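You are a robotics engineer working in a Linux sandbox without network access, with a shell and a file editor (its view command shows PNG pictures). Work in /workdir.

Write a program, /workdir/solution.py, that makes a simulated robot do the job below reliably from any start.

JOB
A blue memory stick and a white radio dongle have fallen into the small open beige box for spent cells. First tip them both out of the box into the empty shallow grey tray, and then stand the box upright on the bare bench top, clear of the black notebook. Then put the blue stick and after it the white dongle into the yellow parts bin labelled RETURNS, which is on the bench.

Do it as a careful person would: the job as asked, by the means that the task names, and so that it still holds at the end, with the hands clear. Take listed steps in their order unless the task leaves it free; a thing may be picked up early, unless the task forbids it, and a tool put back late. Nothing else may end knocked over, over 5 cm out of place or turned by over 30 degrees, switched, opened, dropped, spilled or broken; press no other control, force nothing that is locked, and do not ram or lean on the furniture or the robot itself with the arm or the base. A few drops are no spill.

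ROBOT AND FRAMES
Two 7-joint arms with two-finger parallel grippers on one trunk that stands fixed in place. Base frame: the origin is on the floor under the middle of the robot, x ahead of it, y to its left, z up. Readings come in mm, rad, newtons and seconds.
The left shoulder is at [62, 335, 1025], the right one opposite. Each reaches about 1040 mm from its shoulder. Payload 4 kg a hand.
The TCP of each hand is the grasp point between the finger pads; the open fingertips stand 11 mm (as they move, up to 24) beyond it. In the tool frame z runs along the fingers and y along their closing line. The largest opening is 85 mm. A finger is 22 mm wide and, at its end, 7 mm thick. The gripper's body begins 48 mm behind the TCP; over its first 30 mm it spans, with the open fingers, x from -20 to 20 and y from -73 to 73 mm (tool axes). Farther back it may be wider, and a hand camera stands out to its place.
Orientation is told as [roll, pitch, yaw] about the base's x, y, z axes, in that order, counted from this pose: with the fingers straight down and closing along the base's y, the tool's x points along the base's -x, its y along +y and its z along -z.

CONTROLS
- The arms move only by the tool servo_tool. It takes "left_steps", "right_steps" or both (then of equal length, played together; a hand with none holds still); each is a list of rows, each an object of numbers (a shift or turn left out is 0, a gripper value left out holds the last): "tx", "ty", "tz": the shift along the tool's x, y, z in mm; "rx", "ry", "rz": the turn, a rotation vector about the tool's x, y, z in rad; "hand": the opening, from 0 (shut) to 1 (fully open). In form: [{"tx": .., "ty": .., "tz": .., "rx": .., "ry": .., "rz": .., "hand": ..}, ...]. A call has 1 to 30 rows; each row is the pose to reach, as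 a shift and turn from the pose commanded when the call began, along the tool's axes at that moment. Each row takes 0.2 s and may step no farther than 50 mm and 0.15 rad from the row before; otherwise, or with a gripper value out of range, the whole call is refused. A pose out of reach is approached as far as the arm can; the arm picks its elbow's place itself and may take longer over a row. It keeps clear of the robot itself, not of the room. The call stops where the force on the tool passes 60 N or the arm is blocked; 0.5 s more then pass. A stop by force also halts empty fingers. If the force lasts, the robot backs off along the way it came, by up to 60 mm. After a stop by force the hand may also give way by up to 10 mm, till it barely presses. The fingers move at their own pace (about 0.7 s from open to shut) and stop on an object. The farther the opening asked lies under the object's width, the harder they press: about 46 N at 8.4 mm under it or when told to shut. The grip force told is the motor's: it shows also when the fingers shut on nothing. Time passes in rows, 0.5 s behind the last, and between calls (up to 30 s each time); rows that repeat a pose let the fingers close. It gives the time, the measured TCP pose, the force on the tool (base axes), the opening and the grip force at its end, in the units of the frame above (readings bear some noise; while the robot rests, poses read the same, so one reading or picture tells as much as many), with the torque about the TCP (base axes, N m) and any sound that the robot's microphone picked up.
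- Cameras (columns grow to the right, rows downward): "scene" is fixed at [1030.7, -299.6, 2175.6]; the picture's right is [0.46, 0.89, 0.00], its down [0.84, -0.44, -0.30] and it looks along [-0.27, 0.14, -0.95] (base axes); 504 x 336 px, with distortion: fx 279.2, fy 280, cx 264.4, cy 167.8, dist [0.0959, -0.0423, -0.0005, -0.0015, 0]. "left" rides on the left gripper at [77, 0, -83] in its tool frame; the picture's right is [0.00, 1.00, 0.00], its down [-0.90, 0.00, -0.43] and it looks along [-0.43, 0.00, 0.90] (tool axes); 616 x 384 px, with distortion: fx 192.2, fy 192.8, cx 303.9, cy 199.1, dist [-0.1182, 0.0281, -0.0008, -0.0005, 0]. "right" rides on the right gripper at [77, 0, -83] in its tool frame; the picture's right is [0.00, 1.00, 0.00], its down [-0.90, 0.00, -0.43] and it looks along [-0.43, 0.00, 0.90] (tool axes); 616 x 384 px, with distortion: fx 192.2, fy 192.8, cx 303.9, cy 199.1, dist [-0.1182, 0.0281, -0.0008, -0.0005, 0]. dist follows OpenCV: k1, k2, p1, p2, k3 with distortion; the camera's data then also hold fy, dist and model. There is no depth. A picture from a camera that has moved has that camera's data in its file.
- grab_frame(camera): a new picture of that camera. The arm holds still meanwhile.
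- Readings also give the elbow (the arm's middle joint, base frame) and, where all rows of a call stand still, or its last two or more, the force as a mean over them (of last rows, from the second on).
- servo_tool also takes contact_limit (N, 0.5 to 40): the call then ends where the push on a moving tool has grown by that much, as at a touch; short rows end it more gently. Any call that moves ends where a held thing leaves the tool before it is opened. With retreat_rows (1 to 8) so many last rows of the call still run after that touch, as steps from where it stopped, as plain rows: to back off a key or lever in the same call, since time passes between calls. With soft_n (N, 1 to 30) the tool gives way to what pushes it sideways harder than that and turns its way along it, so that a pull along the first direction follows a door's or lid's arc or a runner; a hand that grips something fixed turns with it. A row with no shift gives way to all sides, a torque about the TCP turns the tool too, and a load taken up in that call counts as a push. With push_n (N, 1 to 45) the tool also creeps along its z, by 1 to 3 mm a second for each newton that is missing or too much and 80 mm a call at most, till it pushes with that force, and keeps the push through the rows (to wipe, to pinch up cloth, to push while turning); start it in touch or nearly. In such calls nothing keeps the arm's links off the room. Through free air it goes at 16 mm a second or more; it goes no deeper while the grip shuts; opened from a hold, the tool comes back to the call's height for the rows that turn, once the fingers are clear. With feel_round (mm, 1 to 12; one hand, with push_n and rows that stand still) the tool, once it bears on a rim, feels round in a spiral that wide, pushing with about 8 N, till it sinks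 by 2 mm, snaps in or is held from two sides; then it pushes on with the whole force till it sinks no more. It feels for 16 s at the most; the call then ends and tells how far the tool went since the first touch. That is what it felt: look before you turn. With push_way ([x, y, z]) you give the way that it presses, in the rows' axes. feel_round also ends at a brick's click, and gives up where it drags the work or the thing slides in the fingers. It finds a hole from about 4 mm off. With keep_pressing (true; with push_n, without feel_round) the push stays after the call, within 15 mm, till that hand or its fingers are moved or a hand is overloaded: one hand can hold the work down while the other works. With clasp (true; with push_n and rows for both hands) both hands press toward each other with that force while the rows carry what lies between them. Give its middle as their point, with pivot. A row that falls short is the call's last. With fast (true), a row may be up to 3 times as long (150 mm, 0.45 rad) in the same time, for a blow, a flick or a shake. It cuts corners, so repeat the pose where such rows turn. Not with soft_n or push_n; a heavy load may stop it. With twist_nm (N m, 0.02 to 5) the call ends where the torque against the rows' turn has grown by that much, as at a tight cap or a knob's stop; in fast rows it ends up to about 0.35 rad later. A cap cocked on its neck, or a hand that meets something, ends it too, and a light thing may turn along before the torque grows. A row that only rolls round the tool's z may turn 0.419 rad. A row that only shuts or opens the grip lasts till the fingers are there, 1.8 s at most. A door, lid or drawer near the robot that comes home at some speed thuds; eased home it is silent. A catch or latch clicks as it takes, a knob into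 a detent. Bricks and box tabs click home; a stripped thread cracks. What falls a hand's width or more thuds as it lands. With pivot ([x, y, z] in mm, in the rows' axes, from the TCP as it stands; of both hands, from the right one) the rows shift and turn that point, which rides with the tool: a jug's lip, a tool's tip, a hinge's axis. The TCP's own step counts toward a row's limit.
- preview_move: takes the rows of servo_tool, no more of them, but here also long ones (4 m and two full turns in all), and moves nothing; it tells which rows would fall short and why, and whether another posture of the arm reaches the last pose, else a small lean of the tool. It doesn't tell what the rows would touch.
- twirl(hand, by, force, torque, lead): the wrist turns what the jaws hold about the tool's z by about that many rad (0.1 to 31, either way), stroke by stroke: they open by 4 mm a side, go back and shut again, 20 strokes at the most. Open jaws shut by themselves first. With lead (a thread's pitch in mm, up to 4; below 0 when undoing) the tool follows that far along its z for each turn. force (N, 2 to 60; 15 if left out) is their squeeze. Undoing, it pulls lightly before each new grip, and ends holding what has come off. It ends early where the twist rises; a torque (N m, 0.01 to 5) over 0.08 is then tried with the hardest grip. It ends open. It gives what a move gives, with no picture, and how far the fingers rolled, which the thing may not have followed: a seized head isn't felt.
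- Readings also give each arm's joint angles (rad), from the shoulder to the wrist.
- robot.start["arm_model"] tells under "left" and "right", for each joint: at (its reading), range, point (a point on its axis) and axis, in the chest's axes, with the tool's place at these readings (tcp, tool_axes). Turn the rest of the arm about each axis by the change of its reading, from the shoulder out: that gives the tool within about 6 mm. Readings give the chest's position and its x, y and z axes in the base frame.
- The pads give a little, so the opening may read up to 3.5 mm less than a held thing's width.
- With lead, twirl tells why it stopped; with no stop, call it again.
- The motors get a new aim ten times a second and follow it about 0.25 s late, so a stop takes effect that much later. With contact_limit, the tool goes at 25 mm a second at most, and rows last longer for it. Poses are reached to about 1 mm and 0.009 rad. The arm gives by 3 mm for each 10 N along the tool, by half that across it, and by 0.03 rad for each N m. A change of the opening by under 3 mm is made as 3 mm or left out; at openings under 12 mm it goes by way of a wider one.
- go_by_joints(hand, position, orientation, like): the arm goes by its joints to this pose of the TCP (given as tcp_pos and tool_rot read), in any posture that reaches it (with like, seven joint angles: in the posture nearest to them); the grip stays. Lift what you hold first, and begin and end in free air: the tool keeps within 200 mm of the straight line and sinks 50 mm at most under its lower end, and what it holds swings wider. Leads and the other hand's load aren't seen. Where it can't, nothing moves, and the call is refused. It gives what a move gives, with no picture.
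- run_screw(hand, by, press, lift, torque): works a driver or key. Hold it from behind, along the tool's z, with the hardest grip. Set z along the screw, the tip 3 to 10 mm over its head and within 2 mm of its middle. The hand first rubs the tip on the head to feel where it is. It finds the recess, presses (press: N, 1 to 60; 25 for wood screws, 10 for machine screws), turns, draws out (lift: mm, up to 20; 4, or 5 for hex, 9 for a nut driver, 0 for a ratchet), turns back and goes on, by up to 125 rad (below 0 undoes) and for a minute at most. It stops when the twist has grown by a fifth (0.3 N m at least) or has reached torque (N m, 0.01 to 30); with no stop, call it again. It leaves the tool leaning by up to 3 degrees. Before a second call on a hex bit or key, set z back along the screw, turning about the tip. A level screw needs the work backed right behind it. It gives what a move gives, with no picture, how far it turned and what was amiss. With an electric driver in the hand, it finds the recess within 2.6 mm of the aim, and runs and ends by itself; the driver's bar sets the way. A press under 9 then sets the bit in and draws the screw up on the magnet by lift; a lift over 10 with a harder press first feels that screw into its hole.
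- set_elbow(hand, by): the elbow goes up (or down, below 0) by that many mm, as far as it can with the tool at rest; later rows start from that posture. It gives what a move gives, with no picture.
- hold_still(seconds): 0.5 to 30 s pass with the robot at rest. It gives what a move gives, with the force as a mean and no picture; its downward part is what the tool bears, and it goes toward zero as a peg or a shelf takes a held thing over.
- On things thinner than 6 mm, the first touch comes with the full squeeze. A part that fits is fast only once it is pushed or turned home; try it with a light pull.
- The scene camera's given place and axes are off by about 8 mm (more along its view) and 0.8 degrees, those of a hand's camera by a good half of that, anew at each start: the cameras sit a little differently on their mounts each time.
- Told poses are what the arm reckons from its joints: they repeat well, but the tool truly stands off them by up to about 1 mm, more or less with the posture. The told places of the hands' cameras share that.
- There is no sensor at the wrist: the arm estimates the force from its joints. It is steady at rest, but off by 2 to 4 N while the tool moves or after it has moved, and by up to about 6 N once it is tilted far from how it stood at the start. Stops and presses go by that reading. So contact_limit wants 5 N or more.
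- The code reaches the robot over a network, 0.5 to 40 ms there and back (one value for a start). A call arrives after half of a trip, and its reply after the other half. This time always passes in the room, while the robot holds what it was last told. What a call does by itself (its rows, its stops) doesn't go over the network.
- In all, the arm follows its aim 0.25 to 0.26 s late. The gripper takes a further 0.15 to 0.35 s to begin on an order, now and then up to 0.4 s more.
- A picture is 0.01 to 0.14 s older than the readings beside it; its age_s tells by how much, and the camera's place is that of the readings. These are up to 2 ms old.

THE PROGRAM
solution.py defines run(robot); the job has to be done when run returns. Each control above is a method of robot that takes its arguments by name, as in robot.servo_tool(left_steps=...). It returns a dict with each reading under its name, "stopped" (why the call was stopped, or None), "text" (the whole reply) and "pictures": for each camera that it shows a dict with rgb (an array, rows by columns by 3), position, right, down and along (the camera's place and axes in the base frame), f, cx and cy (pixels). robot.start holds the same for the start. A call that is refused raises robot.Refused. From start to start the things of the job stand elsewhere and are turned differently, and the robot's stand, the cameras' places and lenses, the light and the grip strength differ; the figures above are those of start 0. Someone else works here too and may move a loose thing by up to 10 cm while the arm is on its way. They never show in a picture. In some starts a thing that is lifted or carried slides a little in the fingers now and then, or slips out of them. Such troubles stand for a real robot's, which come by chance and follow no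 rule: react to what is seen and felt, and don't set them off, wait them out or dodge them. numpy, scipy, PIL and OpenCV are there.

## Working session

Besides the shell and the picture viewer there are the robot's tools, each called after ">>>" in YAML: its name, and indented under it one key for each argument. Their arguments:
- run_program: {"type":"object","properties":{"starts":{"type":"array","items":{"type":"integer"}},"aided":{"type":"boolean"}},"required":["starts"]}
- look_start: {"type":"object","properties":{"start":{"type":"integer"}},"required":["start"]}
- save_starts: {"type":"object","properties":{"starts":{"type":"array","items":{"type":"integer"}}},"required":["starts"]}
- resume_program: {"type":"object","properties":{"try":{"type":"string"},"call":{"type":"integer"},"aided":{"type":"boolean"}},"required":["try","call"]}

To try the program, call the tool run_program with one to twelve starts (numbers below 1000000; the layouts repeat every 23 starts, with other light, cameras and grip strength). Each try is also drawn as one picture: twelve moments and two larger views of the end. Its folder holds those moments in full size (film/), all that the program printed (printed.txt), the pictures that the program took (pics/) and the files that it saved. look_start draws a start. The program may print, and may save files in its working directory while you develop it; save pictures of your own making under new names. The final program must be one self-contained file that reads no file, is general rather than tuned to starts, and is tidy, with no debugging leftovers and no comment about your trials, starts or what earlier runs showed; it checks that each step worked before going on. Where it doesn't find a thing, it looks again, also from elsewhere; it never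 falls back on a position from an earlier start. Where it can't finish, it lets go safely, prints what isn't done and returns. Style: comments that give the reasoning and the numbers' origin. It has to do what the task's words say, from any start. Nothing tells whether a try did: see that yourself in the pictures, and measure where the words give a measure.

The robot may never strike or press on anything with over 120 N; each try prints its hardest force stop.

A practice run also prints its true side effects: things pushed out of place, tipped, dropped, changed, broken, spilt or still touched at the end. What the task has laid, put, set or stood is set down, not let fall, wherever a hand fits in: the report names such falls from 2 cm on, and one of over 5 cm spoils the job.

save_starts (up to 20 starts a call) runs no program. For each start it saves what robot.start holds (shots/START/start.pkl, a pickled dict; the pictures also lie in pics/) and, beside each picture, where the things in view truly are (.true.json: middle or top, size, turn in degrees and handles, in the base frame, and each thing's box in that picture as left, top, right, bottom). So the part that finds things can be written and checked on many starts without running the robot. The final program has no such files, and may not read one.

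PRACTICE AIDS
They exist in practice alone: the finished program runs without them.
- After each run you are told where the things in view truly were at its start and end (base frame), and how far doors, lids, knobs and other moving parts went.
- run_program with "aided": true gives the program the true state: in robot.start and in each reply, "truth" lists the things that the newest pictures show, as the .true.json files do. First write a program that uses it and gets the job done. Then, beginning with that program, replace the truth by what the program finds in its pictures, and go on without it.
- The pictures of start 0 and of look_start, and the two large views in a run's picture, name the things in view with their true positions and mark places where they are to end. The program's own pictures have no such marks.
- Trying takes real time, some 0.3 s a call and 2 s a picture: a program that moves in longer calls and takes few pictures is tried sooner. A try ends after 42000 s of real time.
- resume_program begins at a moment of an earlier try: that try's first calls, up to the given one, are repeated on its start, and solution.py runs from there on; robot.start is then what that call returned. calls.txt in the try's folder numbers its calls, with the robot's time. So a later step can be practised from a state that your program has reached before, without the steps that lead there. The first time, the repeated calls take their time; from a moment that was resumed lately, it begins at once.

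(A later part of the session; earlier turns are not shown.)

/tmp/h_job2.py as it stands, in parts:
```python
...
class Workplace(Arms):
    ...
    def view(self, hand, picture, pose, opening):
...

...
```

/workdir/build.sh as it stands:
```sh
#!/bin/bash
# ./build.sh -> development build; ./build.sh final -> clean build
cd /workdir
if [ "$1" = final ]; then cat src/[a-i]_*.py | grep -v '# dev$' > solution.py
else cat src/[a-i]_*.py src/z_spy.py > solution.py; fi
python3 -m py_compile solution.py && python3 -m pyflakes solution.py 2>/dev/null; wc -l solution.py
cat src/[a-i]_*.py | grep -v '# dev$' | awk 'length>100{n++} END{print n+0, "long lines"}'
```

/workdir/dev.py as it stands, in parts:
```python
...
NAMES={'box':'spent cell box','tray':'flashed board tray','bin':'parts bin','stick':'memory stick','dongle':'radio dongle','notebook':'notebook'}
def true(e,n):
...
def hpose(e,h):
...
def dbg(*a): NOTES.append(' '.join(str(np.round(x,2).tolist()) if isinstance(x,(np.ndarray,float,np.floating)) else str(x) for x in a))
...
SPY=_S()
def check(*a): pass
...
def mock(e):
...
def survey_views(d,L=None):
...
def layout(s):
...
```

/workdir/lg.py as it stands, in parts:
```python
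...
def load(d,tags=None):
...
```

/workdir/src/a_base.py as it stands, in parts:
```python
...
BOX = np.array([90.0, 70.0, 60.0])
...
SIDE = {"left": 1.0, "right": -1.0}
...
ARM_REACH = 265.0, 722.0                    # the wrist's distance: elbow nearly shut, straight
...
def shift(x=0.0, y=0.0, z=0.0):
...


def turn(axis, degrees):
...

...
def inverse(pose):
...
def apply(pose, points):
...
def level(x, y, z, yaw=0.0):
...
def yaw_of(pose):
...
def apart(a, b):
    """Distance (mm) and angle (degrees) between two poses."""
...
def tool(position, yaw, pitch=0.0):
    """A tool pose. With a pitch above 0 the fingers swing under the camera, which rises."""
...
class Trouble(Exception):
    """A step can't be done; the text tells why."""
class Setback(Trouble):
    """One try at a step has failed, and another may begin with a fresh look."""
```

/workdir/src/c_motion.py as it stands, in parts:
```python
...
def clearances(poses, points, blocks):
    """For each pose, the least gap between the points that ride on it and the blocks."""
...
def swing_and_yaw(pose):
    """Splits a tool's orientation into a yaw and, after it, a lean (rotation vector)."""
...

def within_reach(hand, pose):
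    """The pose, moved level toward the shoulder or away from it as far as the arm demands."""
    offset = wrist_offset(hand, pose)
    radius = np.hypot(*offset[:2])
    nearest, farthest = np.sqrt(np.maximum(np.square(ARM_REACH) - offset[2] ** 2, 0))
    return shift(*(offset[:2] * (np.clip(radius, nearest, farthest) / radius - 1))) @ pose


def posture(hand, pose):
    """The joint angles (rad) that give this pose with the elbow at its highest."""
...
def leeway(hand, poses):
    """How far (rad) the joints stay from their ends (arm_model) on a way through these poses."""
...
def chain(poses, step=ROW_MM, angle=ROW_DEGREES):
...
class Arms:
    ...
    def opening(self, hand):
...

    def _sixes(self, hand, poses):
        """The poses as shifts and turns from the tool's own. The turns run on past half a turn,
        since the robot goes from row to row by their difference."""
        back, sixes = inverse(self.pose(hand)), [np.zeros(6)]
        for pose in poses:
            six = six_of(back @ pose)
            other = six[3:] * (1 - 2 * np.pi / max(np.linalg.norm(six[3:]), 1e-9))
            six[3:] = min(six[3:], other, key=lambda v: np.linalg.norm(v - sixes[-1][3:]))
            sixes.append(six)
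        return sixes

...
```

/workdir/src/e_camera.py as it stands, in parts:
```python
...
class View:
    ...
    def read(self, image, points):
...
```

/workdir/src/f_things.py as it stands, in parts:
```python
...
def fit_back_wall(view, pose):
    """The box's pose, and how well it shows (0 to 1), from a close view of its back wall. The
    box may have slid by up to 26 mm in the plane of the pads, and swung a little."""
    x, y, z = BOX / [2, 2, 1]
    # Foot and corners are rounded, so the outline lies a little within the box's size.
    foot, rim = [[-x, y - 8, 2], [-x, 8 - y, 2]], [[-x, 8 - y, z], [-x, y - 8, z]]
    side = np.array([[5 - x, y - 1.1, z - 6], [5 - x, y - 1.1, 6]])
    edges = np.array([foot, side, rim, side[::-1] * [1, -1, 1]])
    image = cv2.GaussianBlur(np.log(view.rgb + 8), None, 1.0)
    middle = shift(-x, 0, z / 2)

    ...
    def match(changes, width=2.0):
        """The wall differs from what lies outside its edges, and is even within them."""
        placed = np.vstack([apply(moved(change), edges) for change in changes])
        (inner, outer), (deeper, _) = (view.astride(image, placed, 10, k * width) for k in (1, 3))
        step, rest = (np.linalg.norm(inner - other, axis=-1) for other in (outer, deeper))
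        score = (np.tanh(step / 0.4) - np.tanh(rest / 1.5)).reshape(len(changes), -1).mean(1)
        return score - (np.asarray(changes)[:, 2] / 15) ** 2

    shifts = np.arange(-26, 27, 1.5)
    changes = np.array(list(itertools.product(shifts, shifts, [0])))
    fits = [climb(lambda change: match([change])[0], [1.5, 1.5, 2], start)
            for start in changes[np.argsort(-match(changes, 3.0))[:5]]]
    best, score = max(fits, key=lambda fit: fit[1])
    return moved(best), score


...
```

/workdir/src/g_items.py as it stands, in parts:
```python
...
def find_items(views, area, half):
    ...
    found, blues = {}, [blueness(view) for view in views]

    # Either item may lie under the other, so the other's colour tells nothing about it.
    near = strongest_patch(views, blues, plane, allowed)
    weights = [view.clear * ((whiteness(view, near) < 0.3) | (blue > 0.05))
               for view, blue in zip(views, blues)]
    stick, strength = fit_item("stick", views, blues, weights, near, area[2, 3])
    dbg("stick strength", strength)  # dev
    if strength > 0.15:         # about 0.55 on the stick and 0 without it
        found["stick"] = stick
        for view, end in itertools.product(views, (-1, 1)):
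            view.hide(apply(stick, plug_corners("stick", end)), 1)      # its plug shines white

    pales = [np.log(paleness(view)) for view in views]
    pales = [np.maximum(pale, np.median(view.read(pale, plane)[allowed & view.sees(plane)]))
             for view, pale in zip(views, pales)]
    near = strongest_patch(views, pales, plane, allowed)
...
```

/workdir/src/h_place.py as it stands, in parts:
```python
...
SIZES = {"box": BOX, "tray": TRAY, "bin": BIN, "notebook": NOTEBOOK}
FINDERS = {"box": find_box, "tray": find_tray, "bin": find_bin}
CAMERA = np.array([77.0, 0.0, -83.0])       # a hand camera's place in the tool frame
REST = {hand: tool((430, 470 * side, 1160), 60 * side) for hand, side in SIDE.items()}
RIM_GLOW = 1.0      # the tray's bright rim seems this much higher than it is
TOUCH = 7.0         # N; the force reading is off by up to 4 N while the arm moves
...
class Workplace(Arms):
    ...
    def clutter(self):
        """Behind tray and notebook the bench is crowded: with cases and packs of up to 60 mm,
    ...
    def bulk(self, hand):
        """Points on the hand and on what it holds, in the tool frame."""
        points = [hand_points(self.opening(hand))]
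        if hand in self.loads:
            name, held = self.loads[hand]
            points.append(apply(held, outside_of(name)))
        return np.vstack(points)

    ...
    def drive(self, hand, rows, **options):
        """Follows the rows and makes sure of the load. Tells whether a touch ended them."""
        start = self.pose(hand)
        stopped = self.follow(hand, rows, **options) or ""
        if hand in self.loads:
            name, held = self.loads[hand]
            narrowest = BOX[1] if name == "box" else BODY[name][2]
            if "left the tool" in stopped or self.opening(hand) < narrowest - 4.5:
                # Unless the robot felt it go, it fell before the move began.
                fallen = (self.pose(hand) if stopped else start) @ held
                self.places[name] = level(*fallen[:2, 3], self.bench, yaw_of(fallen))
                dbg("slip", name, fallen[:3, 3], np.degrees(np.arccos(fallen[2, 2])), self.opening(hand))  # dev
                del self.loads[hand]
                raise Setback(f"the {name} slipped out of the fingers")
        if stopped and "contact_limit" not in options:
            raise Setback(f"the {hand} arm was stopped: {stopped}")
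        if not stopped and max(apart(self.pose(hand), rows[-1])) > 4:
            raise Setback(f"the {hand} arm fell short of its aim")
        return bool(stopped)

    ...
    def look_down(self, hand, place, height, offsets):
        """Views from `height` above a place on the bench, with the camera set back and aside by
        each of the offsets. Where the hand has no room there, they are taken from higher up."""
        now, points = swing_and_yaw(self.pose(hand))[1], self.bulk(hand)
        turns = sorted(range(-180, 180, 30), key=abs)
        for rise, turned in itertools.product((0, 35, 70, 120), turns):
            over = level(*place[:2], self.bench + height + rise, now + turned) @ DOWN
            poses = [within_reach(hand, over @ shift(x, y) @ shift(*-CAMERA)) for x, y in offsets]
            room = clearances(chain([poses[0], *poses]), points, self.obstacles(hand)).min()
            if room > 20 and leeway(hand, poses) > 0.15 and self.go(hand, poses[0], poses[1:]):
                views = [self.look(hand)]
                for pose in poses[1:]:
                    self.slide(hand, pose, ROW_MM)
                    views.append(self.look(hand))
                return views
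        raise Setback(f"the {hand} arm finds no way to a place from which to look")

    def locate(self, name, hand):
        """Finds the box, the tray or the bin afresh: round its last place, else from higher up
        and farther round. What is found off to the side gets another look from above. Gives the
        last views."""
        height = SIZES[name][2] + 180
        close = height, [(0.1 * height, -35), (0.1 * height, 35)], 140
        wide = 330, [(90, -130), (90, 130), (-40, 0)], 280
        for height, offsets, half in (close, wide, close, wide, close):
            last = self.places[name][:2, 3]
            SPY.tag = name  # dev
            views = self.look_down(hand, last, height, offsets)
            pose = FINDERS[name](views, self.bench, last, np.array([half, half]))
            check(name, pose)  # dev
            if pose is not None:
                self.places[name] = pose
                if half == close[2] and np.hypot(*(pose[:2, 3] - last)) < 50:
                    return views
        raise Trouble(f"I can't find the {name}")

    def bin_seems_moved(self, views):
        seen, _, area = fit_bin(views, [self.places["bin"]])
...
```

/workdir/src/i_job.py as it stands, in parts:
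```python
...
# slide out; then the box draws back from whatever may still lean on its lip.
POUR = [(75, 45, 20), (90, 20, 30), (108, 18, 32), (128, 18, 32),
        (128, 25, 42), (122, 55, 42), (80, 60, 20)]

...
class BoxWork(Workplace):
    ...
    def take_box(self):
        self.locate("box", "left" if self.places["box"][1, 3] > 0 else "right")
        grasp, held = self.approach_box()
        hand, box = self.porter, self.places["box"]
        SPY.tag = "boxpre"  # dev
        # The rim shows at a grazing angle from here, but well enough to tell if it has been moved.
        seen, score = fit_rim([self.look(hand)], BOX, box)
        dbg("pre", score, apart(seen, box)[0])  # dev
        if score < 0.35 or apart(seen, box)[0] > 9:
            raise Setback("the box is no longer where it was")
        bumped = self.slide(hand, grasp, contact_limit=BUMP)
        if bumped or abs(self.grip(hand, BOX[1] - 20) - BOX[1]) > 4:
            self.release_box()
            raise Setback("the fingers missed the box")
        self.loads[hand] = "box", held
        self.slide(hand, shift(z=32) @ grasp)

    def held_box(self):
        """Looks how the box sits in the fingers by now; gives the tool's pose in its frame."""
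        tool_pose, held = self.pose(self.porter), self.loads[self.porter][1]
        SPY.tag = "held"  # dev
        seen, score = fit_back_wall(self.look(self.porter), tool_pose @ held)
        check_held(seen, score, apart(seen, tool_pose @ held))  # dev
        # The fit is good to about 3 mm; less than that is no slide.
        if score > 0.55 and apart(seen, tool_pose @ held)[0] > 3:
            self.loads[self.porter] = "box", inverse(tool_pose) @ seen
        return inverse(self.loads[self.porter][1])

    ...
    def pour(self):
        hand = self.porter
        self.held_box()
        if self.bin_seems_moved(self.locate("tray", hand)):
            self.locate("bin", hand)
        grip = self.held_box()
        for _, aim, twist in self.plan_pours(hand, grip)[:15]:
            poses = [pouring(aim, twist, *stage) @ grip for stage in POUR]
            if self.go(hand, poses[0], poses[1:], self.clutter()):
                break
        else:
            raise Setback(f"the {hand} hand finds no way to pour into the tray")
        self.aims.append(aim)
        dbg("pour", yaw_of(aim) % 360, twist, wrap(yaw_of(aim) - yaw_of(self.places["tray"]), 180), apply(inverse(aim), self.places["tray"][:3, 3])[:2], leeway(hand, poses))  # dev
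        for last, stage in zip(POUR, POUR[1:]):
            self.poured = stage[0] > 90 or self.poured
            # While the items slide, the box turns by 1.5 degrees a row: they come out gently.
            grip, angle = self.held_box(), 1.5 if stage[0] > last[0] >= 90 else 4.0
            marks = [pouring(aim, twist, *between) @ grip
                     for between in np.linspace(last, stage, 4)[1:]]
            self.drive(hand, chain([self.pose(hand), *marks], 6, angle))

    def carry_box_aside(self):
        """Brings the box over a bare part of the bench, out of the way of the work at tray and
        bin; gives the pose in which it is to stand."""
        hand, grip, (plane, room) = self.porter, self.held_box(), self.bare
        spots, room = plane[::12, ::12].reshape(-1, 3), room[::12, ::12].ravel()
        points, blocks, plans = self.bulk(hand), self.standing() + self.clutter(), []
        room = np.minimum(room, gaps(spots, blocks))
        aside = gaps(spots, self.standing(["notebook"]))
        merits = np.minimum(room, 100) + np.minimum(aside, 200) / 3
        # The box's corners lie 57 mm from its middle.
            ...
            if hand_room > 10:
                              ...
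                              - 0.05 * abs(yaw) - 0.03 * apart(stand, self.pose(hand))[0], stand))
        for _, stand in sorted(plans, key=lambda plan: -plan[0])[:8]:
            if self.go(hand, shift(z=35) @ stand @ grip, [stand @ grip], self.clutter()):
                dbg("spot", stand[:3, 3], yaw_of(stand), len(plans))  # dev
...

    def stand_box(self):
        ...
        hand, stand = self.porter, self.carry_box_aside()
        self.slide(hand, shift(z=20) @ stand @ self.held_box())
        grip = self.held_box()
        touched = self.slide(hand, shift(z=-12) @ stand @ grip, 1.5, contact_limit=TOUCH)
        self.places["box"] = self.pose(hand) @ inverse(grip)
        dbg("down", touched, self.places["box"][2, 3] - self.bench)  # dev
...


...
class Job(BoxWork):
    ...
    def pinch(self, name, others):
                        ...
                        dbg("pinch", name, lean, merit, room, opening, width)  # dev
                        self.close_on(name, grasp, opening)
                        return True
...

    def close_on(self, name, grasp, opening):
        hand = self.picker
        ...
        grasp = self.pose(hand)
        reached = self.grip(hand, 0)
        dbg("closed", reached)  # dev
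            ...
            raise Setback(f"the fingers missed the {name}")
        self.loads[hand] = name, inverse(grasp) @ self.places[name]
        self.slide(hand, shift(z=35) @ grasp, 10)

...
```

```bash
cd /workdir && cat > ed.py <<'E'
def sub(p,a,b,n=1):
    p='/workdir/src/'+p; s=open(p).read(); assert s.count(a)==n,(s.count(a),a); open(p,'w').write(s.replace(a,b))
def between(p,a,b,new):
    p='/workdir/src/'+p; s=open(p).read(); i=s.index(a); j=s.index(b,i) if b else len(s); open(p,'w').write(s[:i]+new+s[j:])
E
python3 - <<'E'
from ed import *
sub('c_motion.py','''def within_reach(hand, pose):
    """The pose, moved level toward the shoulder or away from it as far as the arm demands."""''','''def within_reach(hand, pose, slack=0.0):
    """The pose, moved level toward the shoulder or away from it as far as the arm demands."""''')
sub('c_motion.py','''    nearest, farthest = np.sqrt(np.maximum(np.square(ARM_REACH) - offset[2] ** 2, 0))
''','''    limits = np.add(ARM_REACH, [slack, -slack])
    nearest, farthest = np.sqrt(np.maximum(limits ** 2 - offset[2] ** 2, 0))
''')
sub('c_motion.py','''    def _sixes(self''','''    def squeezes(self, hand):
        """Whether the fingers press on something: about 15 N or more if so, under 2 N if not."""
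        return self.readings[hand + "_grasp_force"] > 6 and self.opening(hand) > 3

    def _sixes(self''')
sub('h_place.py','tool((430, 470 * side, 1160), 60 * side)','tool((420, 620 * side, 1160), 80 * side)')
between('h_place.py','''        if hand in self.loads:
            name, held = self.loads[hand]
            narrowest''','''        if stopped and "contact_limit"''','''        if hand in self.loads and ("left the tool" in stopped or not self.squeezes(hand)):
            # Unless the robot felt it go, it fell before the move began.
            name, held = self.loads.pop(hand)
            fallen = (self.pose(hand) if stopped else start) @ held
            self.places[name] = level(*fallen[:2, 3], self.bench, yaw_of(fallen))
            dbg("slip", name, fallen[:3, 3], np.degrees(np.arccos(fallen[2, 2])), self.opening(hand))  # dev
            raise Setback(f"the {name} slipped out of the fingers")
''')
sub('h_place.py','''            poses = [within_reach(hand, over @ shift(x, y) @ shift(*-CAMERA)) for x, y in offsets]
''','''            poses = [within_reach(hand, over @ shift(*CAMERA * -1) @ shift(x, y), 10 + rise / 2)
                     for x, y in offsets]
''')
sub('h_place.py','leeway(hand, poses) > 0.15 and','leeway(hand, poses) > 0.1 and')
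between('h_place.py','''        height = SIZES[name][2] + 180''','''        raise Trouble(f"I can't find the {name}")''','''        height = SIZES[name][2] + 180
        close = height, [(0.1 * height, -35), (0.1 * height, 35)], 140
        wide = 300, [(90, -130), (90, 130), (-40, 0)], 280
        pose = self.places[name]
        for _ in range(5):
            height, offsets, half = wide if pose is None else close
            last = self.places[name][:2, 3]
            SPY.tag = name  # dev
            views = self.look_down(hand, last, height, offsets)
            pose = FINDERS[name](views, self.bench, last, np.array([half, half]))
            check(name, pose)  # dev
            if pose is not None:
                self.places[name] = pose
                if half == close[2] and np.hypot(*(pose[:2, 3] - last)) < 60:
                    return views
''')
sub('f_things.py','box may have slid by up to 26 mm in the plane of the pads','box may have slid by up to 44 mm in the plane of the pads')
sub('f_things.py','shifts = np.arange(-26, 27, 1.5)','shifts = np.arange(-44, 45, 2.0)')
sub('g_items.py','if strength > 0.15:         # about 0.55 on the stick and 0 without it','if strength > 0.08:         # about 0.55 on the stick, 0.2 on its edge, 0 without it')
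sub('i_job.py','''POUR = [(75, 45, 20), (90, 20, 30), (108, 18, 32), (128, 18, 32),
        (128, 25, 42), (122, 55, 42), (80, 60, 20)]''','''POUR = [(75, 45, 24), (90, 20, 34), (108, 18, 36), (128, 18, 36),
        (128, 25, 46), (122, 55, 46), (80, 60, 24)]''')
sub('i_job.py','self.grip(hand, BOX[1] - 20)','self.grip(hand, BOX[1] - 9)')
sub('i_job.py','''        for _, stand in sorted(plans, key=lambda plan: -plan[0])[:8]:
''','''        # Where there is room, the box travels upright and low, as one carries any open box.
        box = self.pose(hand) @ inverse(grip)
        upright = level(*box[:2, 3], self.bench + 40, swing_and_yaw(self.pose(hand))[1]) @ grip
        if clearances([upright], points, blocks)[0] > 12 and leeway(hand, [upright]) > 0.1:
            self.go(hand, upright, avoid=self.clutter())
        for _, stand in sorted(plans, key=lambda plan: -plan[0])[:8]:
''')
sub('i_job.py','''        self.slide(hand, shift(z=20) @ stand @ self.held_box())
        grip = self.held_box()
        touched = self.slide(hand, shift(z=-12) @ stand @ grip, 1.5, contact_limit=TOUCH)
''','''        grip = self.held_box()
        # The box is levelled where it hangs, and then lowered until the bench bears it.
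        height = (self.pose(hand) @ inverse(grip))[2, 3] - self.bench
        marks = [self.pose(hand)] + [shift(z=z) @ stand @ grip for z in (min(height, 15), -12)]
        touched = self.drive(hand, chain(marks, 2.0, 1.0), contact_limit=TOUCH)
''')
sub('i_job.py','self.close_on(name, grasp, opening)','self.close_on(name, grasp, opening, width)')
sub('i_job.py','def close_on(self, name, grasp, opening):','def close_on(self, name, grasp, opening, width):')
between('i_job.py','''        reached = self.grip(hand, 0)''','''        self.loads[hand] = name, inverse(grasp)''','''        # The fingers are told only a little less than the width: squeezed hard, so small a thing
        # would shoot away if it slipped.
        for aim in np.arange(width - 3.5, 0, -3.5):
            self.grip(hand, aim)
            dbg("closed", aim, self.opening(hand), self.readings[hand + "_grasp_force"])  # dev
            if self.squeezes(hand):
                break
        else:
            self.grip(hand, opening)
            raise Setback(f"the fingers missed the {name}")
''')
E
./build.sh; cat > /tmp/j.py <<'E'
from dev import *
e=layout(0); j=mock(e)
class J(Job):
    def pose(s,h): return REST[h]
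    def go(s,*a,**k): return True
    def look(s,h): return None
    def slide(s,h,p,*a): s.last=p
j.__class__=J
for name,(h,off) in dict(box=(240,[(24,-35),(24,35)]),bin=(305,[(30,-35),(30,35)]),wide=(300,[(90, -130), (90, 130), (-40, 0)]),items=(140,[(60, 0), (15, 65), (-25, 0), (15, -65)]),stray=(190,[(70, 0), (20, 75), (-30, 0), (20, -75)])).items():
    bad=[]
    for x in range(340,741,80):
        for y in range(-600,301,100):
            try: j.look_down('right',np.array([x,y]),h,off)
            except Setback: bad.append((x,y))
    print(name,bad)
print(posture('left',REST['left']),leeway('left',[REST['left']]))
E
python3 - < /tmp/j.py
```

```text
1666 solution.py
7 long lines
box []
bin []
wide []
items []
stray []
[-0.67  0.36  0.    1.05  0.    1.73  2.42] 0.30681114414351507
```

```bash
cd /workdir && cat > /tmp/ht2.py <<'E'
from dev import *
import sys
for d in sorted(glob.glob('runs/012_*')+glob.glob('runs/013_*')):
    L=lg.load(d,tags=['survey','held']); j,_=survey_views(d,L); out=[]; held=None
    for k,e in enumerate(L):
        if e['tag']=='boxpre' and e['name']=='servo_tool':
            for h in SIDE:
                if 66<e['state'][h+'_grip_width']<73 and (held is None or L[k-1]['state'][h+'_grip_width']>80):
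                    b=true(e,'box'); P=hpose(e,h)
                    held=min((inverse(P)@b@turn('z',f) for f in (0,180)),key=lambda m:m[0,0]); H=h
        if e['tag']=='held' and e['name']=='grab_frame' and H in e['pics']:
            j.readings=e['state']; j.loads={H:('box',held)}; P=hpose(e,H)
            seen,sc=fit_back_wall(j.view(H,e['pics'][H],P,70.),P@held)
            err=np.linalg.norm(apply(seen,[0,0,30])-e['truth'][NAMES['box']]['centre'])
            out.append(f"{sc:.2f}/{apart(seen,P@held)[0]:.0f}/{err:.0f}")
    print(d[5:],' '.join(out))
E
time python3 - < /tmp/ht2.py
```

```text
012_start26 0.85/1/1 0.85/1/2 0.85/1/2 0.82/1/2 0.79/1/1 0.55/5/4 0.80/2/1 0.70/1/1 0.84/1/1 0.82/1/1 0.83/1/2 0.78/1/2 0.74/1/1 0.74/1/2 0.85/2/1 0.55/4/3 0.55/3/2 0.57/4/4
012_start29 0.78/1/2 0.80/3/3 0.71/6/1 0.66/6/2 0.75/6/1 0.84/6/2 0.83/6/2 0.85/6/1 0.74/6/2 0.66/6/3 0.64/6/3 0.68/6/4
012_start30 0.78/1/2 0.77/1/1 0.69/1/1 0.72/0/1 0.79/0/1 0.75/0/1 0.76/1/1 0.77/0/1 0.67/1/1
012_start32 0.84/1/1 0.77/5/1 0.76/5/2 0.72/4/2 0.74/5/1 0.81/5/2 0.80/5/1 0.78/4/2 0.75/5/2 0.72/5/2 0.72/5/2 0.73/5/2 0.72/5/2
013_start26 0.83/0/1 0.81/1/1 0.83/1/1 0.83/1/1 0.75/1/1 0.74/0/0 0.71/1/1 0.74/1/1 0.84/1/1 0.83/1/1 0.83/1/1 0.83/1/1 0.83/1/1 0.83/2/1
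013_start30 0.82/2/1 0.82/1/1 0.73/1/1 0.76/0/1 0.86/0/1 0.83/1/1 0.84/1/1 0.84/1/0 0.79/1/1 0.69/4/1 0.70/4/1
013_start32 0.83/1/1 0.77/4/2 0.75/3/2 0.72/4/3 0.78/4/2 0.86/6/1 0.84/6/1 0.85/6/1 0.67/7/2 0.61/5/1 0.60/5/1
013_start35 0.84/0/1 0.82/5/3 0.73/5/2 0.76/4/3 0.73/6/1 0.84/6/1 0.82/6/1 0.78/6/1 0.68/6/2 0.57/7/1 0.52/2/5 0.54/10/4
013_start36 0.85/1/1 0.80/1/1 0.78/1/0 0.76/1/1 0.77/1/1 0.81/1/1 0.77/1/1 0.75/1/1 0.72/1/1 0.61/3/3 0.65/1/1
013_start37 0.84/2/2 0.84/0/1 0.78/0/1 0.78/4/1 0.75/4/1 0.75/4/1 0.75/4/0 0.77/5/2 0.67/5/2 0.65/27/66 0.69/18/4 0.67/9/1 0.70/3/2
real	0m56.661s
user	0m56.554s
sys	0m0.624s
```

```bash
cd /workdir && python3 - <<'E'
from ed import *
sub('f_things.py','''    changes = np.array(list(itertools.product(shifts, shifts, [0])))
''','''    changes = np.array(list(itertools.product(shifts, shifts, [0])))
    changes = changes[changes[:, :2] @ pose[2, [0, 2]] < 8]     # it slides down, not up
''')
E
sed -i "s/sorted(glob.glob('runs\/012_\*')+glob.glob('runs\/013_\*'))/sys.argv[1:]/" /tmp/ht2.py; python3 - runs/013_start37 runs/012_start29 < /tmp/ht2.py
```

```text
013_start37 0.84/2/2 0.84/0/1 0.78/0/1 0.78/4/1 0.75/4/1 0.75/4/1 0.75/4/0 0.77/5/2 0.67/5/2 0.58/35/5 0.69/18/4 0.67/9/1 0.70/3/2
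012_start29 0.78/1/2 0.80/3/3 0.71/6/1 0.66/6/2 0.75/6/1 0.84/6/2 0.83/6/2 0.85/6/1 0.74/6/2 0.66/6/3 0.64/6/3 0.68/6/4
```

```bash
cd /workdir && sed -i 's/if score > 0.55 and apart(seen, tool_pose/if score > 0.5 and apart(seen, tool_pose/' src/i_job.py && ./build.sh && cat > sm.sh <<'E'
#!/bin/bash
# short summary of a batch: sm.sh 015
for d in /workdir/runs/$1_start*; do echo "== ${d##*_} $(grep -c . $d/calls.txt) $(tail -1 $d/notes.txt)"; python3 /workdir/lg.py $d | grep -E -e "${2:-SETB|slip|landed|pour |servo_tool|go_by|touch|pinch}" | grep -v 'as was asked' | cut -c1-170; done
E
chmod +x sm.sh
```

```text
1667 solution.py
7 long lines
```

>>> run_program:
  starts: [26,38,39,40,41,42,43,44,45,46]
  aided: true

```text
start 26: the program ran to its end; ended at 209 s after 123 calls; force stops 0; side effects: none; picture: runs/015_start26/film.png
truly, at the start (base frame, mm): spent cell box middle [480.0, 200.0, 953.0], turned 0.0 degrees; flashed board tray middle [398.0, 31.0, 917.0], turned 20.0 degrees; bench top top [630.0, -90.0, 910.0], turned -90.0 degrees; parts bin middle [428.0, -172.0, 972.0], turned 60.0 degrees; radio dongle middle [476.0, 200.0, 939.0], turned -90.0 degrees; notebook middle [490.0, 210.0, 916.0], turned -90.0 degrees; case lid middle [645.0, -150.0, 945.0], turned -90.0 degrees; field case middle [645.0, -150.0, 927.0], turned -90.0 degrees; pen middle [630.0, 30.0, 915.0], turned -78.0 degrees
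truly, at the end (base frame, mm): spent cell box middle [466.0, 396.0, 940.0], turned 15.0 degrees; flashed board tray middle [398.0, 31.0, 917.0], turned 20.0 degrees; bench top top [630.0, -90.0, 910.0], turned -90.0 degrees; memory stick middle [365.0, 33.0, 918.0], turned 113.0 degrees; parts bin middle [428.0, -172.0, 972.0], turned 60.0 degrees; radio dongle middle [403.0, 21.0, 918.0], turned 117.0 degrees; microfibre cloth middle [563.0, 658.0, 921.0], its own corners [[453.0, 751.0, 922.0], [468.0, 554.0, 921.0], [666.0, 568.0, 921.0], [651.0, 765.0, 921.0]], 100% lying open; soldering iron middle [670.0, -571.0, 949.0], turned -90.0 degrees; iron rest middle [670.0, -588.0, 937.0], turned -90.0 degrees; mug middle [750.0, 590.0, 967.0], turned 110.0 degrees; radio board middle [682.0, 442.0, 918.0], turned -88.0 degrees; iron cord middle [732.0, -506.0, 917.0]; blank board tray middle [710.0, 405.0, 917.0], turned -90.0 degrees; radio board middle [682.0, 368.0, 918.0], turned -93.0 degrees; radio board middle [739.0, 442.0, 918.0], turned -89.0 degrees
truly, parts that move: flash button slides from 0 (shut) to 2 (open) mm: -0 at the start, -0 to -0 on the way, -0 at the end
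Stopped: I can't find the box. Not done: stand the box on the bare bench; put the stick into the bin; put the dongle into the bin.

start 38: the program ran to its end; ended at 309 s after 165 calls; force stops 0; side effects: none; picture: runs/015_start38/film.png
truly, at the start (base frame, mm): spent cell box middle [530.0, 200.0, 953.0], turned 0.0 degrees; flashed board tray middle [541.0, -50.0, 917.0], turned -118.0 degrees; bench top top [680.0, -90.0, 910.0], turned -90.0 degrees; parts bin middle [512.0, -297.0, 972.0], turned 81.0 degrees; radio dongle middle [526.0, 200.0, 939.0], turned -90.0 degrees; notebook middle [540.0, 210.0, 916.0], turned -90.0 degrees
truly, at the end (base frame, mm): spent cell box middle [569.0, 415.0, 940.0], turned -75.0 degrees; flashed board tray middle [541.0, -50.0, 917.0], turned -118.0 degrees; bench top top [680.0, -90.0, 910.0], turned -90.0 degrees; memory stick middle [506.0, -267.0, 918.0], turned 131.0 degrees; parts bin middle [512.0, -297.0, 972.0], turned 81.0 degrees; radio dongle middle [547.0, -330.0, 918.0], turned -34.0 degrees; microfibre cloth middle [613.0, 658.0, 921.0], its own corners [[503.0, 751.0, 922.0], [518.0, 554.0, 921.0], [716.0, 568.0, 921.0], [701.0, 765.0, 921.0]], 100% lying open; soldering iron middle [720.0, -571.0, 949.0], turned -90.0 degrees; iron rest middle [720.0, -588.0, 937.0], turned -90.0 degrees; mug middle [800.0, 590.0, 967.0], turned 110.0 degrees; radio board middle [732.0, 442.0, 918.0], turned -88.0 degrees
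truly, parts that move: flash button slides from 0 (shut) to 2 (open) mm: -0 at the start, -0 to -0 on the way, -0 at the end; sweep button slides from 0 (shut) to 2 (open) mm: -0 at the start, -0 to -0 on the way, -0 at the end; top bench drawer slides from 0 (shut) to 380 (open) mm: 0 at the start, 0 to 0 on the way, 0 at the end; jig lid turns from 0 (shut) to 100 (open) degrees: -0 at the start, -0 to -0 on the way, -0 at the end
The job is done.

start 39: the program ran to its end; ended at 311 s after 162 calls; force stops 0; side effects: none; picture: runs/015_start39/film.png
truly, at the start (base frame, mm): spent cell box middle [480.0, 150.0, 953.0], turned 0.0 degrees; flashed board tray middle [501.0, -3.0, 917.0], turned 37.0 degrees; bench top top [630.0, -140.0, 910.0], turned -90.0 degrees; parts bin middle [448.0, -234.0, 972.0], turned 38.0 degrees; radio dongle middle [476.0, 150.0, 939.0], turned -90.0 degrees; notebook middle [490.0, 160.0, 916.0], turned -90.0 degrees; case lid middle [645.0, -200.0, 945.0], turned -90.0 degrees; field case middle [645.0, -200.0, 927.0], turned -90.0 degrees; pen middle [630.0, -20.0, 915.0], turned -78.0 degrees; battery lead middle [685.0, -44.0, 934.0]
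truly, at the end (base frame, mm): spent cell box middle [502.0, 364.0, 940.0], turned -44.0 degrees; flashed board tray middle [501.0, -3.0, 917.0], turned 37.0 degrees; bench top top [630.0, -140.0, 910.0], turned -90.0 degrees; memory stick middle [466.0, -225.0, 918.0], turned -91.0 degrees; parts bin middle [448.0, -234.0, 972.0], turned 38.0 degrees; radio dongle middle [474.0, -296.0, 918.0], turned -11.0 degrees; microfibre cloth middle [563.0, 608.0, 921.0], its own corners [[453.0, 701.0, 922.0], [468.0, 504.0, 921.0], [666.0, 518.0, 921.0], [651.0, 715.0, 921.0]], 100% lying open; soldering iron middle [670.0, -621.0, 949.0], turned -90.0 degrees; iron rest middle [670.0, -638.0, 937.0], turned -90.0 degrees; mug middle [750.0, 540.0, 967.0], turned 110.0 degrees; iron cord middle [732.0, -556.0, 917.0]; laptop enter key middle [533.0, 953.0, 948.0], slid to -0.0 (shut 0.0, open 2.0); laptop backspace key middle [570.0, 951.0, 948.0], slid to -0.0 (shut 0.0, open 2.0); radio board middle [682.0, 392.0, 918.0], turned -88.0 degrees
truly, parts that move: laptop enter key slides from 0 (shut) to 2 (open) mm: -0 at the start, -0 to -0 on the way, -0 at the end; laptop backspace key slides from 0 (shut) to 2 (open) mm: -0 at the start, -0 to -0 on the way, -0 at the end; laptop delete key slides from 0 (shut) to 2 (open) mm: -0 at the start, -0 to -0 on the way, -0 at the end; flash button slides from 0 (shut) to 2 (open) mm: -0 at the start, -0 to -0 on the way, -0 at the end; sweep button slides from 0 (shut) to 2 (open) mm: -0 at the start, -0 to -0 on the way, -0 at the end; analyser switch turns from -12 (shut) to 12 (open) degrees: -12 at the start, -12 to -12 on the way, -12 at the end; start button slides from 0 (shut) to 2 (open) mm: -0 at the start, -0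 to -0 on the way, -0 at the end
The job is done.

start 40: the program ran to its end; ended at 315 s after 163 calls; force stops 0; side effects: none; picture: runs/015_start40/film.png
truly, at the start (base frame, mm): spent cell box middle [480.0, 200.0, 953.0], turned 0.0 degrees; flashed board tray middle [424.0, -144.0, 917.0], turned -55.0 degrees; bench top top [630.0, -90.0, 910.0], turned -90.0 degrees; parts bin middle [482.0, -441.0, 972.0], turned 60.0 degrees; radio dongle middle [476.0, 200.0, 939.0], turned -90.0 degrees; notebook middle [490.0, 210.0, 916.0], turned -90.0 degrees; case lid middle [645.0, -150.0, 945.0], turned -90.0 degrees; field case middle [645.0, -150.0, 927.0], turned -90.0 degrees
truly, at the end (base frame, mm): spent cell box middle [466.0, 396.0, 940.0], turned -45.0 degrees; flashed board tray middle [423.0, -143.0, 917.0], turned -55.0 degrees; bench top top [630.0, -90.0, 910.0], turned -90.0 degrees; memory stick middle [553.0, -457.0, 918.0], turned -69.0 degrees; parts bin middle [482.0, -441.0, 972.0], turned 60.0 degrees; radio dongle middle [445.0, -460.0, 918.0], turned -144.0 degrees; microfibre cloth middle [563.0, 658.0, 921.0], its own corners [[453.0, 751.0, 922.0], [468.0, 554.0, 921.0], [666.0, 568.0, 921.0], [651.0, 765.0, 921.0]], 100% lying open; soldering iron middle [670.0, -571.0, 949.0], turned -90.0 degrees; iron rest middle [670.0, -588.0, 937.0], turned -90.0 degrees; mug middle [750.0, 590.0, 967.0], turned 110.0 degrees; radio board middle [682.0, 442.0, 918.0], turned -88.0 degrees; iron cord middle [732.0, -506.0, 917.0]; blank board tray middle [710.0, 405.0, 917.0], turned -90.0 degrees; radio board middle [682.0, 368.0, 918.0], turned -93.0 degrees; radio board middle [739.0, 442.0, 918.0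], turned -89.0 degrees
truly, parts that move: flash button slides from 0 (shut) to 2 (open) mm: -0 at the start, -0 to -0 on the way, -0 at the end
The job is done.

start 41: the program ran to its end; ended at 330 s after 176 calls; force stops 0; side effects: none; picture: runs/015_start41/film.png
truly, at the start (base frame, mm): spent cell box middle [480.0, 250.0, 953.0], turned 0.0 degrees; flashed board tray middle [505.0, -68.0, 917.0], turned -46.0 degrees; bench top top [630.0, -40.0, 910.0], turned -90.0 degrees; parts bin middle [422.0, -313.0, 972.0], turned -98.0 degrees; radio dongle middle [476.0, 250.0, 939.0], turned -90.0 degrees; notebook middle [490.0, 260.0, 916.0], turned -90.0 degrees; case lid middle [645.0, -100.0, 945.0], turned -90.0 degrees; field case middle [645.0, -100.0, 927.0], turned -90.0 degrees; pen middle [630.0, 80.0, 915.0], turned -78.0 degrees
truly, at the end (base frame, mm): spent cell box middle [482.0, 445.0, 940.0], turned -30.0 degrees; flashed board tray middle [505.0, -68.0, 917.0], turned -46.0 degrees; bench top top [630.0, -40.0, 910.0], turned -90.0 degrees; memory stick middle [447.0, -296.0, 918.0], turned -47.0 degrees; parts bin middle [422.0, -313.0, 972.0], turned -98.0 degrees; radio dongle middle [398.0, -338.0, 918.0], turned -119.0 degrees; microfibre cloth middle [563.0, 708.0, 921.0], its own corners [[453.0, 801.0, 922.0], [468.0, 604.0, 921.0], [666.0, 618.0, 921.0], [651.0, 815.0, 921.0]], 100% lying open; soldering iron middle [670.0, -521.0, 949.0], turned -90.0 degrees; iron rest middle [670.0, -538.0, 937.0], turned -90.0 degrees; radio board middle [682.0, 492.0, 918.0], turned -88.0 degrees; mug middle [750.0, 640.0, 967.0], turned 110.0 degrees; radio board middle [682.0, 418.0, 918.0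], turned -93.0 degrees; blank board tray middle [710.0, 455.0, 917.0], turned -90.0 degrees; radio board middle [739.0, 492.0, 918.0], turned -89.0 degrees; iron cord middle [732.0, -456.0, 917.0]; notebook middle [490.0, 260.0, 916.0], turned -90.0 degrees
truly, parts that move: flash button slides from 0 (shut) to 2 (open) mm: -0 at the start, -0 to -0 on the way, -0 at the end; sweep button slides from 0 (shut) to 2 (open) mm: -0 at the start, -0 to -0 on the way, -0 at the end
Setback: the dongle slipped out of the fingers.
The job is done.

start 42: the program ran to its end; ended at 300 s after 162 calls; force stops 0; side effects: none; picture: runs/015_start42/film.png
truly, at the start (base frame, mm): spent cell box middle [530.0, 150.0, 953.0], turned 0.0 degrees; flashed board tray middle [491.0, -142.0, 917.0], turned -76.0 degrees; bench top top [680.0, -140.0, 910.0], turned -90.0 degrees; parts bin middle [474.0, -437.0, 972.0], turned 180.0 degrees; radio dongle middle [526.0, 150.0, 939.0], turned -90.0 degrees; notebook middle [540.0, 160.0, 916.0], turned -90.0 degrees
truly, at the end (base frame, mm): spent cell box middle [498.0, 347.0, 940.0], turned -44.0 degrees; flashed board tray middle [491.0, -142.0, 917.0], turned -76.0 degrees; bench top top [680.0, -140.0, 910.0], turned -90.0 degrees; memory stick middle [455.0, -373.0, 918.0], turned 50.0 degrees; parts bin middle [474.0, -437.0, 972.0], turned 180.0 degrees; radio dongle middle [495.0, -453.0, 918.0], turned -50.0 degrees; microfibre cloth middle [613.0, 608.0, 921.0], its own corners [[503.0, 701.0, 922.0], [518.0, 504.0, 921.0], [716.0, 518.0, 921.0], [701.0, 715.0, 921.0]], 100% lying open; soldering iron middle [720.0, -621.0, 949.0], turned -90.0 degrees; iron rest middle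 [720.0, -638.0, 937.0], turned -90.0 degrees; iron cord middle [782.0, -556.0, 917.0]; mug middle [800.0, 540.0, 967.0], turned 110.0 degrees
truly, parts that move: laptop enter key slides from 0 (shut) to 2 (open) mm: -0 at the start, -0 to -0 on the way, -0 at the end; laptop backspace key slides from 0 (shut) to 2 (open) mm: -0 at the start, -0 to -0 on the way, -0 at the end; laptop delete key slides from 0 (shut) to 2 (open) mm: -0 at the start, -0 to -0 on the way, -0 at the end; flash button slides from 0 (shut) to 2 (open) mm: -0 at the start, -0 to -0 on the way, -0 at the end; sweep button slides from 0 (shut) to 2 (open) mm: -0 at the start, -0 to -0 on the way, -0 at the end
The job is done.

start 43: the program ran to its end; ended at 351 s after 185 calls; force stops 0; side effects: none; picture: runs/015_start43/film.png
truly, at the start (base frame, mm): spent cell box middle [530.0, 150.0, 953.0], turned 0.0 degrees; flashed board tray middle [411.0, -16.0, 917.0], turned -92.0 degrees; bench top top [680.0, -140.0, 910.0], turned -90.0 degrees; memory stick middle [528.0, 150.0, 931.0], turned -90.0 degrees; parts bin middle [477.0, -352.0, 972.0], turned -104.0 degrees; radio dongle middle [526.0, 150.0, 939.0], turned -90.0 degrees; notebook middle [540.0, 160.0, 916.0], turned -90.0 degrees
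truly, at the end (base frame, mm): spent cell box middle [498.0, 347.0, 940.0], turned -45.0 degrees; flashed board tray middle [405.0, -15.0, 917.0], turned -92.0 degrees; bench top top [680.0, -140.0, 910.0], turned -90.0 degrees; memory stick middle [489.0, -385.0, 918.0], turned -129.0 degrees; parts bin middle [477.0, -352.0, 972.0], turned -104.0 degrees; radio dongle middle [408.0, -356.0, 918.0], turned 126.0 degrees; microfibre cloth middle [613.0, 608.0, 921.0], its own corners [[503.0, 701.0, 922.0], [518.0, 504.0, 921.0], [716.0, 518.0, 921.0], [701.0, 715.0, 921.0]], 100% lying open; soldering iron middle [720.0, -621.0, 949.0], turned -90.0 degrees; iron rest middle [720.0, -638.0, 937.0], turned -90.0 degrees; iron cord middle [782.0, -556.0, 917.0]; mug middle [800.0, 540.0, 967.0], turned 110.0 degrees
truly, parts that move: laptop enter key slides from 0 (shut) to 2 (open) mm: -0 at the start, -0 to -0 on the way, -0 at the end; laptop backspace key slides from 0 (shut) to 2 (open) mm: -0 at the start, -0 to -0 on the way, -0 at the end; laptop delete key slides from 0 (shut) to 2 (open) mm: -0 at the start, -0 to -0 on the way, -0 at the end; flash button slides from 0 (shut) to 2 (open) mm: -0 at the start, -0 to -0 on the way, -0 at the end
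The job is done.

start 44: the program ran to its end; ended at 412 s after 208 calls; force stops 0; side effects: none; picture: runs/015_start44/film.png
truly, at the start (base frame, mm): spent cell box middle [530.0, 250.0, 953.0], turned 0.0 degrees; flashed board tray middle [554.0, 29.0, 917.0], turned -75.0 degrees; bench top top [680.0, -40.0, 910.0], turned -90.0 degrees; parts bin middle [447.0, -179.0, 972.0], turned 174.0 degrees; radio dongle middle [526.0, 250.0, 939.0], turned -90.0 degrees; notebook middle [540.0, 260.0, 916.0], turned -90.0 degrees; case lid middle [695.0, -100.0, 945.0], turned -90.0 degrees
truly, at the end (base frame, mm): spent cell box middle [534.0, 446.0, 940.0], turned 0.0 degrees; flashed board tray middle [548.0, 26.0, 917.0], turned -76.0 degrees; bench top top [680.0, -40.0, 910.0], turned -90.0 degrees; memory stick middle [424.0, -147.0, 918.0], turned -134.0 degrees; parts bin middle [447.0, -179.0, 972.0], turned 174.0 degrees; radio dongle middle [421.0, -222.0, 918.0], turned 124.0 degrees; microfibre cloth middle [613.0, 708.0, 921.0], its own corners [[503.0, 801.0, 922.0], [518.0, 604.0, 921.0], [716.0, 618.0, 921.0], [701.0, 815.0, 921.0]], 100% lying open; soldering iron middle [720.0, -521.0, 949.0], turned -90.0 degrees; iron rest middle [720.0, -538.0, 937.0], turned -90.0 degrees; radio board middle [732.0, 492.0, 918.0], turned -88.0 degrees; mug middle [800.0, 640.0, 967.0], turned 110.0 degrees; radio board middle [732.0, 418.0, 918.0], turned -93.0 degrees
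truly, parts that move: flash button slides from 0 (shut) to 2 (open) mm: -0 at the start, -0 to -0 on the way, -0 at the end; sweep button slides from 0 (shut) to 2 (open) mm: -0 at the start, -0 to -0 on the way, -0 at the end; analyser switch turns from -12 (shut) to 12 (open) degrees: -12 at the start, -12 to -12 on the way, -12 at the end; start button slides from 0 (shut) to 2 (open) mm: -0 at the start, -0 to -0 on the way, -0 at the end; jig lid turns from 0 (shut) to 100 (open) degrees: -0 at the start, -0 to -0 on the way, -0 at the end
Setback: the box slipped out of the fingers.
Setback: the stick slipped out of the fingers.
The job is done.

start 45: the program ran to its end; ended at 350 s after 184 calls; force stops 0; side effects: none; picture: runs/015_start45/film.png
truly, at the start (base frame, mm): spent cell box middle [530.0, 200.0, 953.0], turned 0.0 degrees; flashed board tray middle [489.0, -35.0, 917.0], turned -153.0 degrees; bench top top [680.0, -90.0, 910.0], turned -90.0 degrees; memory stick middle [528.0, 200.0, 931.0], turned -90.0 degrees; parts bin middle [470.0, -283.0, 972.0], turned -15.0 degrees; radio dongle middle [526.0, 200.0, 939.0], turned -90.0 degrees; notebook middle [540.0, 210.0, 916.0], turned -90.0 degrees; case lid middle [695.0, -150.0, 945.0], turned -90.0 degrees
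truly, at the end (base frame, mm): spent cell box middle [554.0, 397.0, 940.0], turned 0.0 degrees; flashed board tray middle [489.0, -35.0, 917.0], turned -153.0 degrees; bench top top [680.0, -90.0, 910.0], turned -90.0 degrees; memory stick middle [456.0, -260.0, 918.0], turned 115.0 degrees; parts bin middle [470.0, -283.0, 972.0], turned -15.0 degrees; radio dongle middle [434.0, -341.0, 918.0], turned 115.0 degrees; microfibre cloth middle [613.0, 658.0, 921.0], its own corners [[503.0, 751.0, 922.0], [518.0, 554.0, 921.0], [716.0, 568.0, 921.0], [701.0, 765.0, 921.0]], 100% lying open; soldering iron middle [720.0, -571.0, 949.0], turned -90.0 degrees; iron rest middle [720.0, -588.0, 937.0], turned -90.0 degrees; mug middle [800.0, 590.0, 967.0], turned 110.0 degrees; radio board middle [732.0, 442.0, 918.0], turned -88.0 degrees
truly, parts that move: flash button slides from 0 (shut) to 2 (open) mm: -0 at the start, -0 to -0 on the way, -0 at the end; top bench drawer slides from 0 (shut) to 380 (open) mm: 0 at the start, 0 to 0 on the way, 0 at the end; sweep button slides from 0 (shut) to 2 (open) mm: -0 at the start, -0 to -0 on the way, -0 at the end; start button slides from 0 (shut) to 2 (open) mm: -0 at the start, -0 to -0 on the way, -0 at the end
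Setback: the box slipped out of the fingers.
The job is done.

start 46: the program ran to its end; ended at 299 s after 162 calls; force stops 0; side effects: none; picture: runs/015_start46/film.png
truly, at the start (base frame, mm): spent cell box middle [580.0, 200.0, 953.0], turned 0.0 degrees; flashed board tray middle [615.0, 14.0, 917.0], turned -58.0 degrees; bench top top [730.0, -90.0, 910.0], turned -90.0 degrees; parts bin middle [545.0, -317.0, 972.0], turned -179.0 degrees; radio dongle middle [576.0, 200.0, 939.0], turned -90.0 degrees; notebook middle [590.0, 210.0, 916.0], turned -90.0 degrees
truly, at the end (base frame, mm): spent cell box middle [619.0, 407.0, 940.0], turned -15.0 degrees; flashed board tray middle [615.0, 14.0, 917.0], turned -58.0 degrees; bench top top [730.0, -90.0, 910.0], turned -90.0 degrees; memory stick middle [526.0, -254.0, 918.0], turned 51.0 degrees; parts bin middle [545.0, -317.0, 972.0], turned -179.0 degrees; radio dongle middle [525.0, -313.0, 918.0], turned 51.0 degrees; microfibre cloth middle [663.0, 658.0, 921.0], its own corners [[553.0, 751.0, 922.0], [568.0, 554.0, 921.0], [766.0, 568.0, 921.0], [751.0, 765.0, 921.0]], 100% lying open; soldering iron middle [770.0, -571.0, 949.0], turned -90.0 degrees; iron rest middle [770.0, -588.0, 937.0], turned -90.0 degrees
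truly, parts that move: flash button slides from 0 (shut) to 2 (open) mm: -0 at the start, -0 to -0 on the way, -0 at the end; sweep button slides from 0 (shut) to 2 (open) mm: -0 at the start, -0 to -0 on the way, -0 at the end; start button slides from 0 (shut) to 2 (open) mm: -0 at the start, -0 to -0 on the way, -0 at the end; analyser switch turns from -12 (shut) to 12 (open) degrees: -12 at the start, -12 to -12 on the way, -12 at the end
The job is done.
```

```bash
cd /workdir && ./sm.sh 015 | cut -c1-130; python3 lg.py runs/015_start26 | grep -E 'box|spot|down' | tail -8; cat > /tmp/tm.py <<'E'
import pickle,glob,sys,numpy as np
for d in sorted(glob.glob(f'/workdir/runs/{sys.argv[1]}_*')):
    L=pickle.load(open(d+'/log.pkl','rb')); last={}
    for e in L:
        for n in ('flashed board tray','parts bin','notebook'):
            t=e.get('seen',{}).get(n)
            if t:
                c=np.array(t['centre'])
                if n in last and np.abs(c-last[n]).max()>1.5: print(d[-2:],e['n'],e['tag'],n,c-last[n])
                last[n]=c
E
python3 /tmp/tm.py 015
```

```text
== start26 123 cpu 37
[54] pour 200.0 38 0.37 [0.0, -0.0] 0.52
[75] landed stick [30.98, -14.14, 7.6] 3.3
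[75] landed dongle [-0.9, 10.14, 6.38] 6.9
== start38 165 cpu 51
[55] pour 240.0 38 -2.39 [-0.0, -0.0] 0.12
[76] landed stick [23.17, -4.04, 9.1] 23.14
[76] landed dongle [-10.17, 14.26, 7.65] 24.14
[110] pinch stick 0 10.7 4.4 27.0 18.0
[145] pinch dongle 0 12.57 4.5 28.01 19.01
== start39 162 cpu 53
[54] pour 120.0 38 83.08 [0.0, 0.0] 0.59
[75] landed stick [-20.21, 6.14, 8.62] -7.26
[75] landed dongle [20.42, 2.02, 8.19] -3.79
[108] pinch stick 0 12.29 6.5 31.02 18.02
[143] pinch dongle 0 13.0 5.74 32.01 19.01
== start40 163 cpu 52
[54] pour 130.0 -38 4.56 [-0.0, 0.0] 0.47
[75] landed stick [32.08, -1.97, 6.33] 26.36
[75] landed dongle [-14.41, -18.91, 6.38] -6.68
[108] pinch stick 0 12.29 6.5 31.0 18.0
[143] pinch dongle 0 11.18 6.5 51.0 38.0
== start41 176 cpu 58
152 servo_tool stopped in row 15 (right hand): the held thing left the tool; the commanded pose is now the measured one
[54] pour 120.0 38 -13.8 [0.0, 0.0] 0.6
[75] landed stick [24.47, -10.15, 7.11] 9.68
[75] landed dongle [1.76, 23.64, 7.61] -8.44
[108] pinch stick 0 10.29 2.21 24.0 18.0
[143] pinch dongle 0 10.83 5.03 51.01 38.01
[152] slip dongle [401.47, -338.27, 926.02] 14.55 32.4
[152] SETBACK the dongle slipped out of the fingers
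== start42 162 cpu 50
[54] pour 110.0 38 5.48 [0.0, 0.0] 0.48
[75] landed stick [29.87, -9.66, 9.25] 26.48
[75] landed dongle [-15.81, 16.56, 8.69] 6.92
[108] pinch stick 0 13.07 5.47 31.01 18.01
[143] pinch dongle 0 12.07 4.45 28.0 19.0
== start43 185 cpu 60
[54] pour 90.0 38 1.8 [0.0, 0.0] 0.36
[75] landed stick [6.99, 25.94, 8.99] 3.87
[75] landed dongle [-1.74, 3.17, 8.31] -8.07
[108] pinch dongle 0 11.69 6.14 51.0 38.0
[131] pinch stick 0 11.29 5.5 53.02 40.02
[166] pinch dongle 0 12.07 4.33 28.02 19.02
== start44 208 cpu 60
78 servo_tool stopped in row 29 (left hand): the held thing left the tool; the commanded pose is now the measured one
133 servo_tool stopped in row 5 (right hand): the held thing left the tool; the commanded pose is now the measured one
[54] pour 130.0 38 25.9 [0.0, 0.0] 0.58
[75] landed stick [25.31, -17.9, 14.69] -40.41
[75] landed dongle [18.53, 0.41, 10.06] -9.62
[78] slip box [552.79, 374.54, 1014.25] 37.22 59.2
[78] SETBACK the box slipped out of the fingers
[129] pinch stick 0 6.7 2.0 25.99 19.99
[133] slip stick [543.85, 55.66, 959.04] 14.03 16.5
[133] SETBACK the stick slipped out of the fingers
[153] pinch stick 0 8.23 1.85 23.53 19.53
[189] pinch dongle 0 13.06 5.36 32.01 19.01
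== start45 184 cpu 55
79 servo_tool stopped in row 27 (left hand): the held thing left the tool; the commanded pose is now the measured one
[55] pour 190.0 -24 -17.52 [0.0, 0.0] 0.47
[76] landed stick [-1.2, -6.63, 16.49] 15.27
[79] slip box [535.99, 318.92, 1024.46] 33.09 60.8
[79] SETBACK the box slipped out of the fingers
[130] pinch stick 0 13.19 6.5 31.01 18.01
[165] pinch dongle 0 12.9 6.5 32.11 19.11
== start46 162 cpu 57
[54] pour 120.0 24 -1.96 [0.0, 0.0] 0.53
[75] landed stick [4.23, 3.47, 17.05] -14.72
[108] pinch stick 0 13.19 6.5 31.01 18.01
[143] pinch dongle 0 12.71 6.5 32.06 19.06
[35] see box [0.08, 0.07, -0.94] -0.14
[81] spot [466.12, 395.92, 909.83] 15.0 166
[83] down True 1.11
[90] SEE box none [466.0, 396.0, 940.0]
[97] SEE box none [466.0, 396.0, 940.0]
[104] SEE box none [466.0, 396.0, 940.0]
[111] SEE box none [466.0, 396.0, 940.0]
[118] SEE box none [466.0, 396.0, 940.0]
43 169 items flashed board tray [-5.  0.  0.]
44 48 tray flashed board tray [-6. -3.  0.]
44 94 boxpre notebook [ 0. -2.  0.]
```

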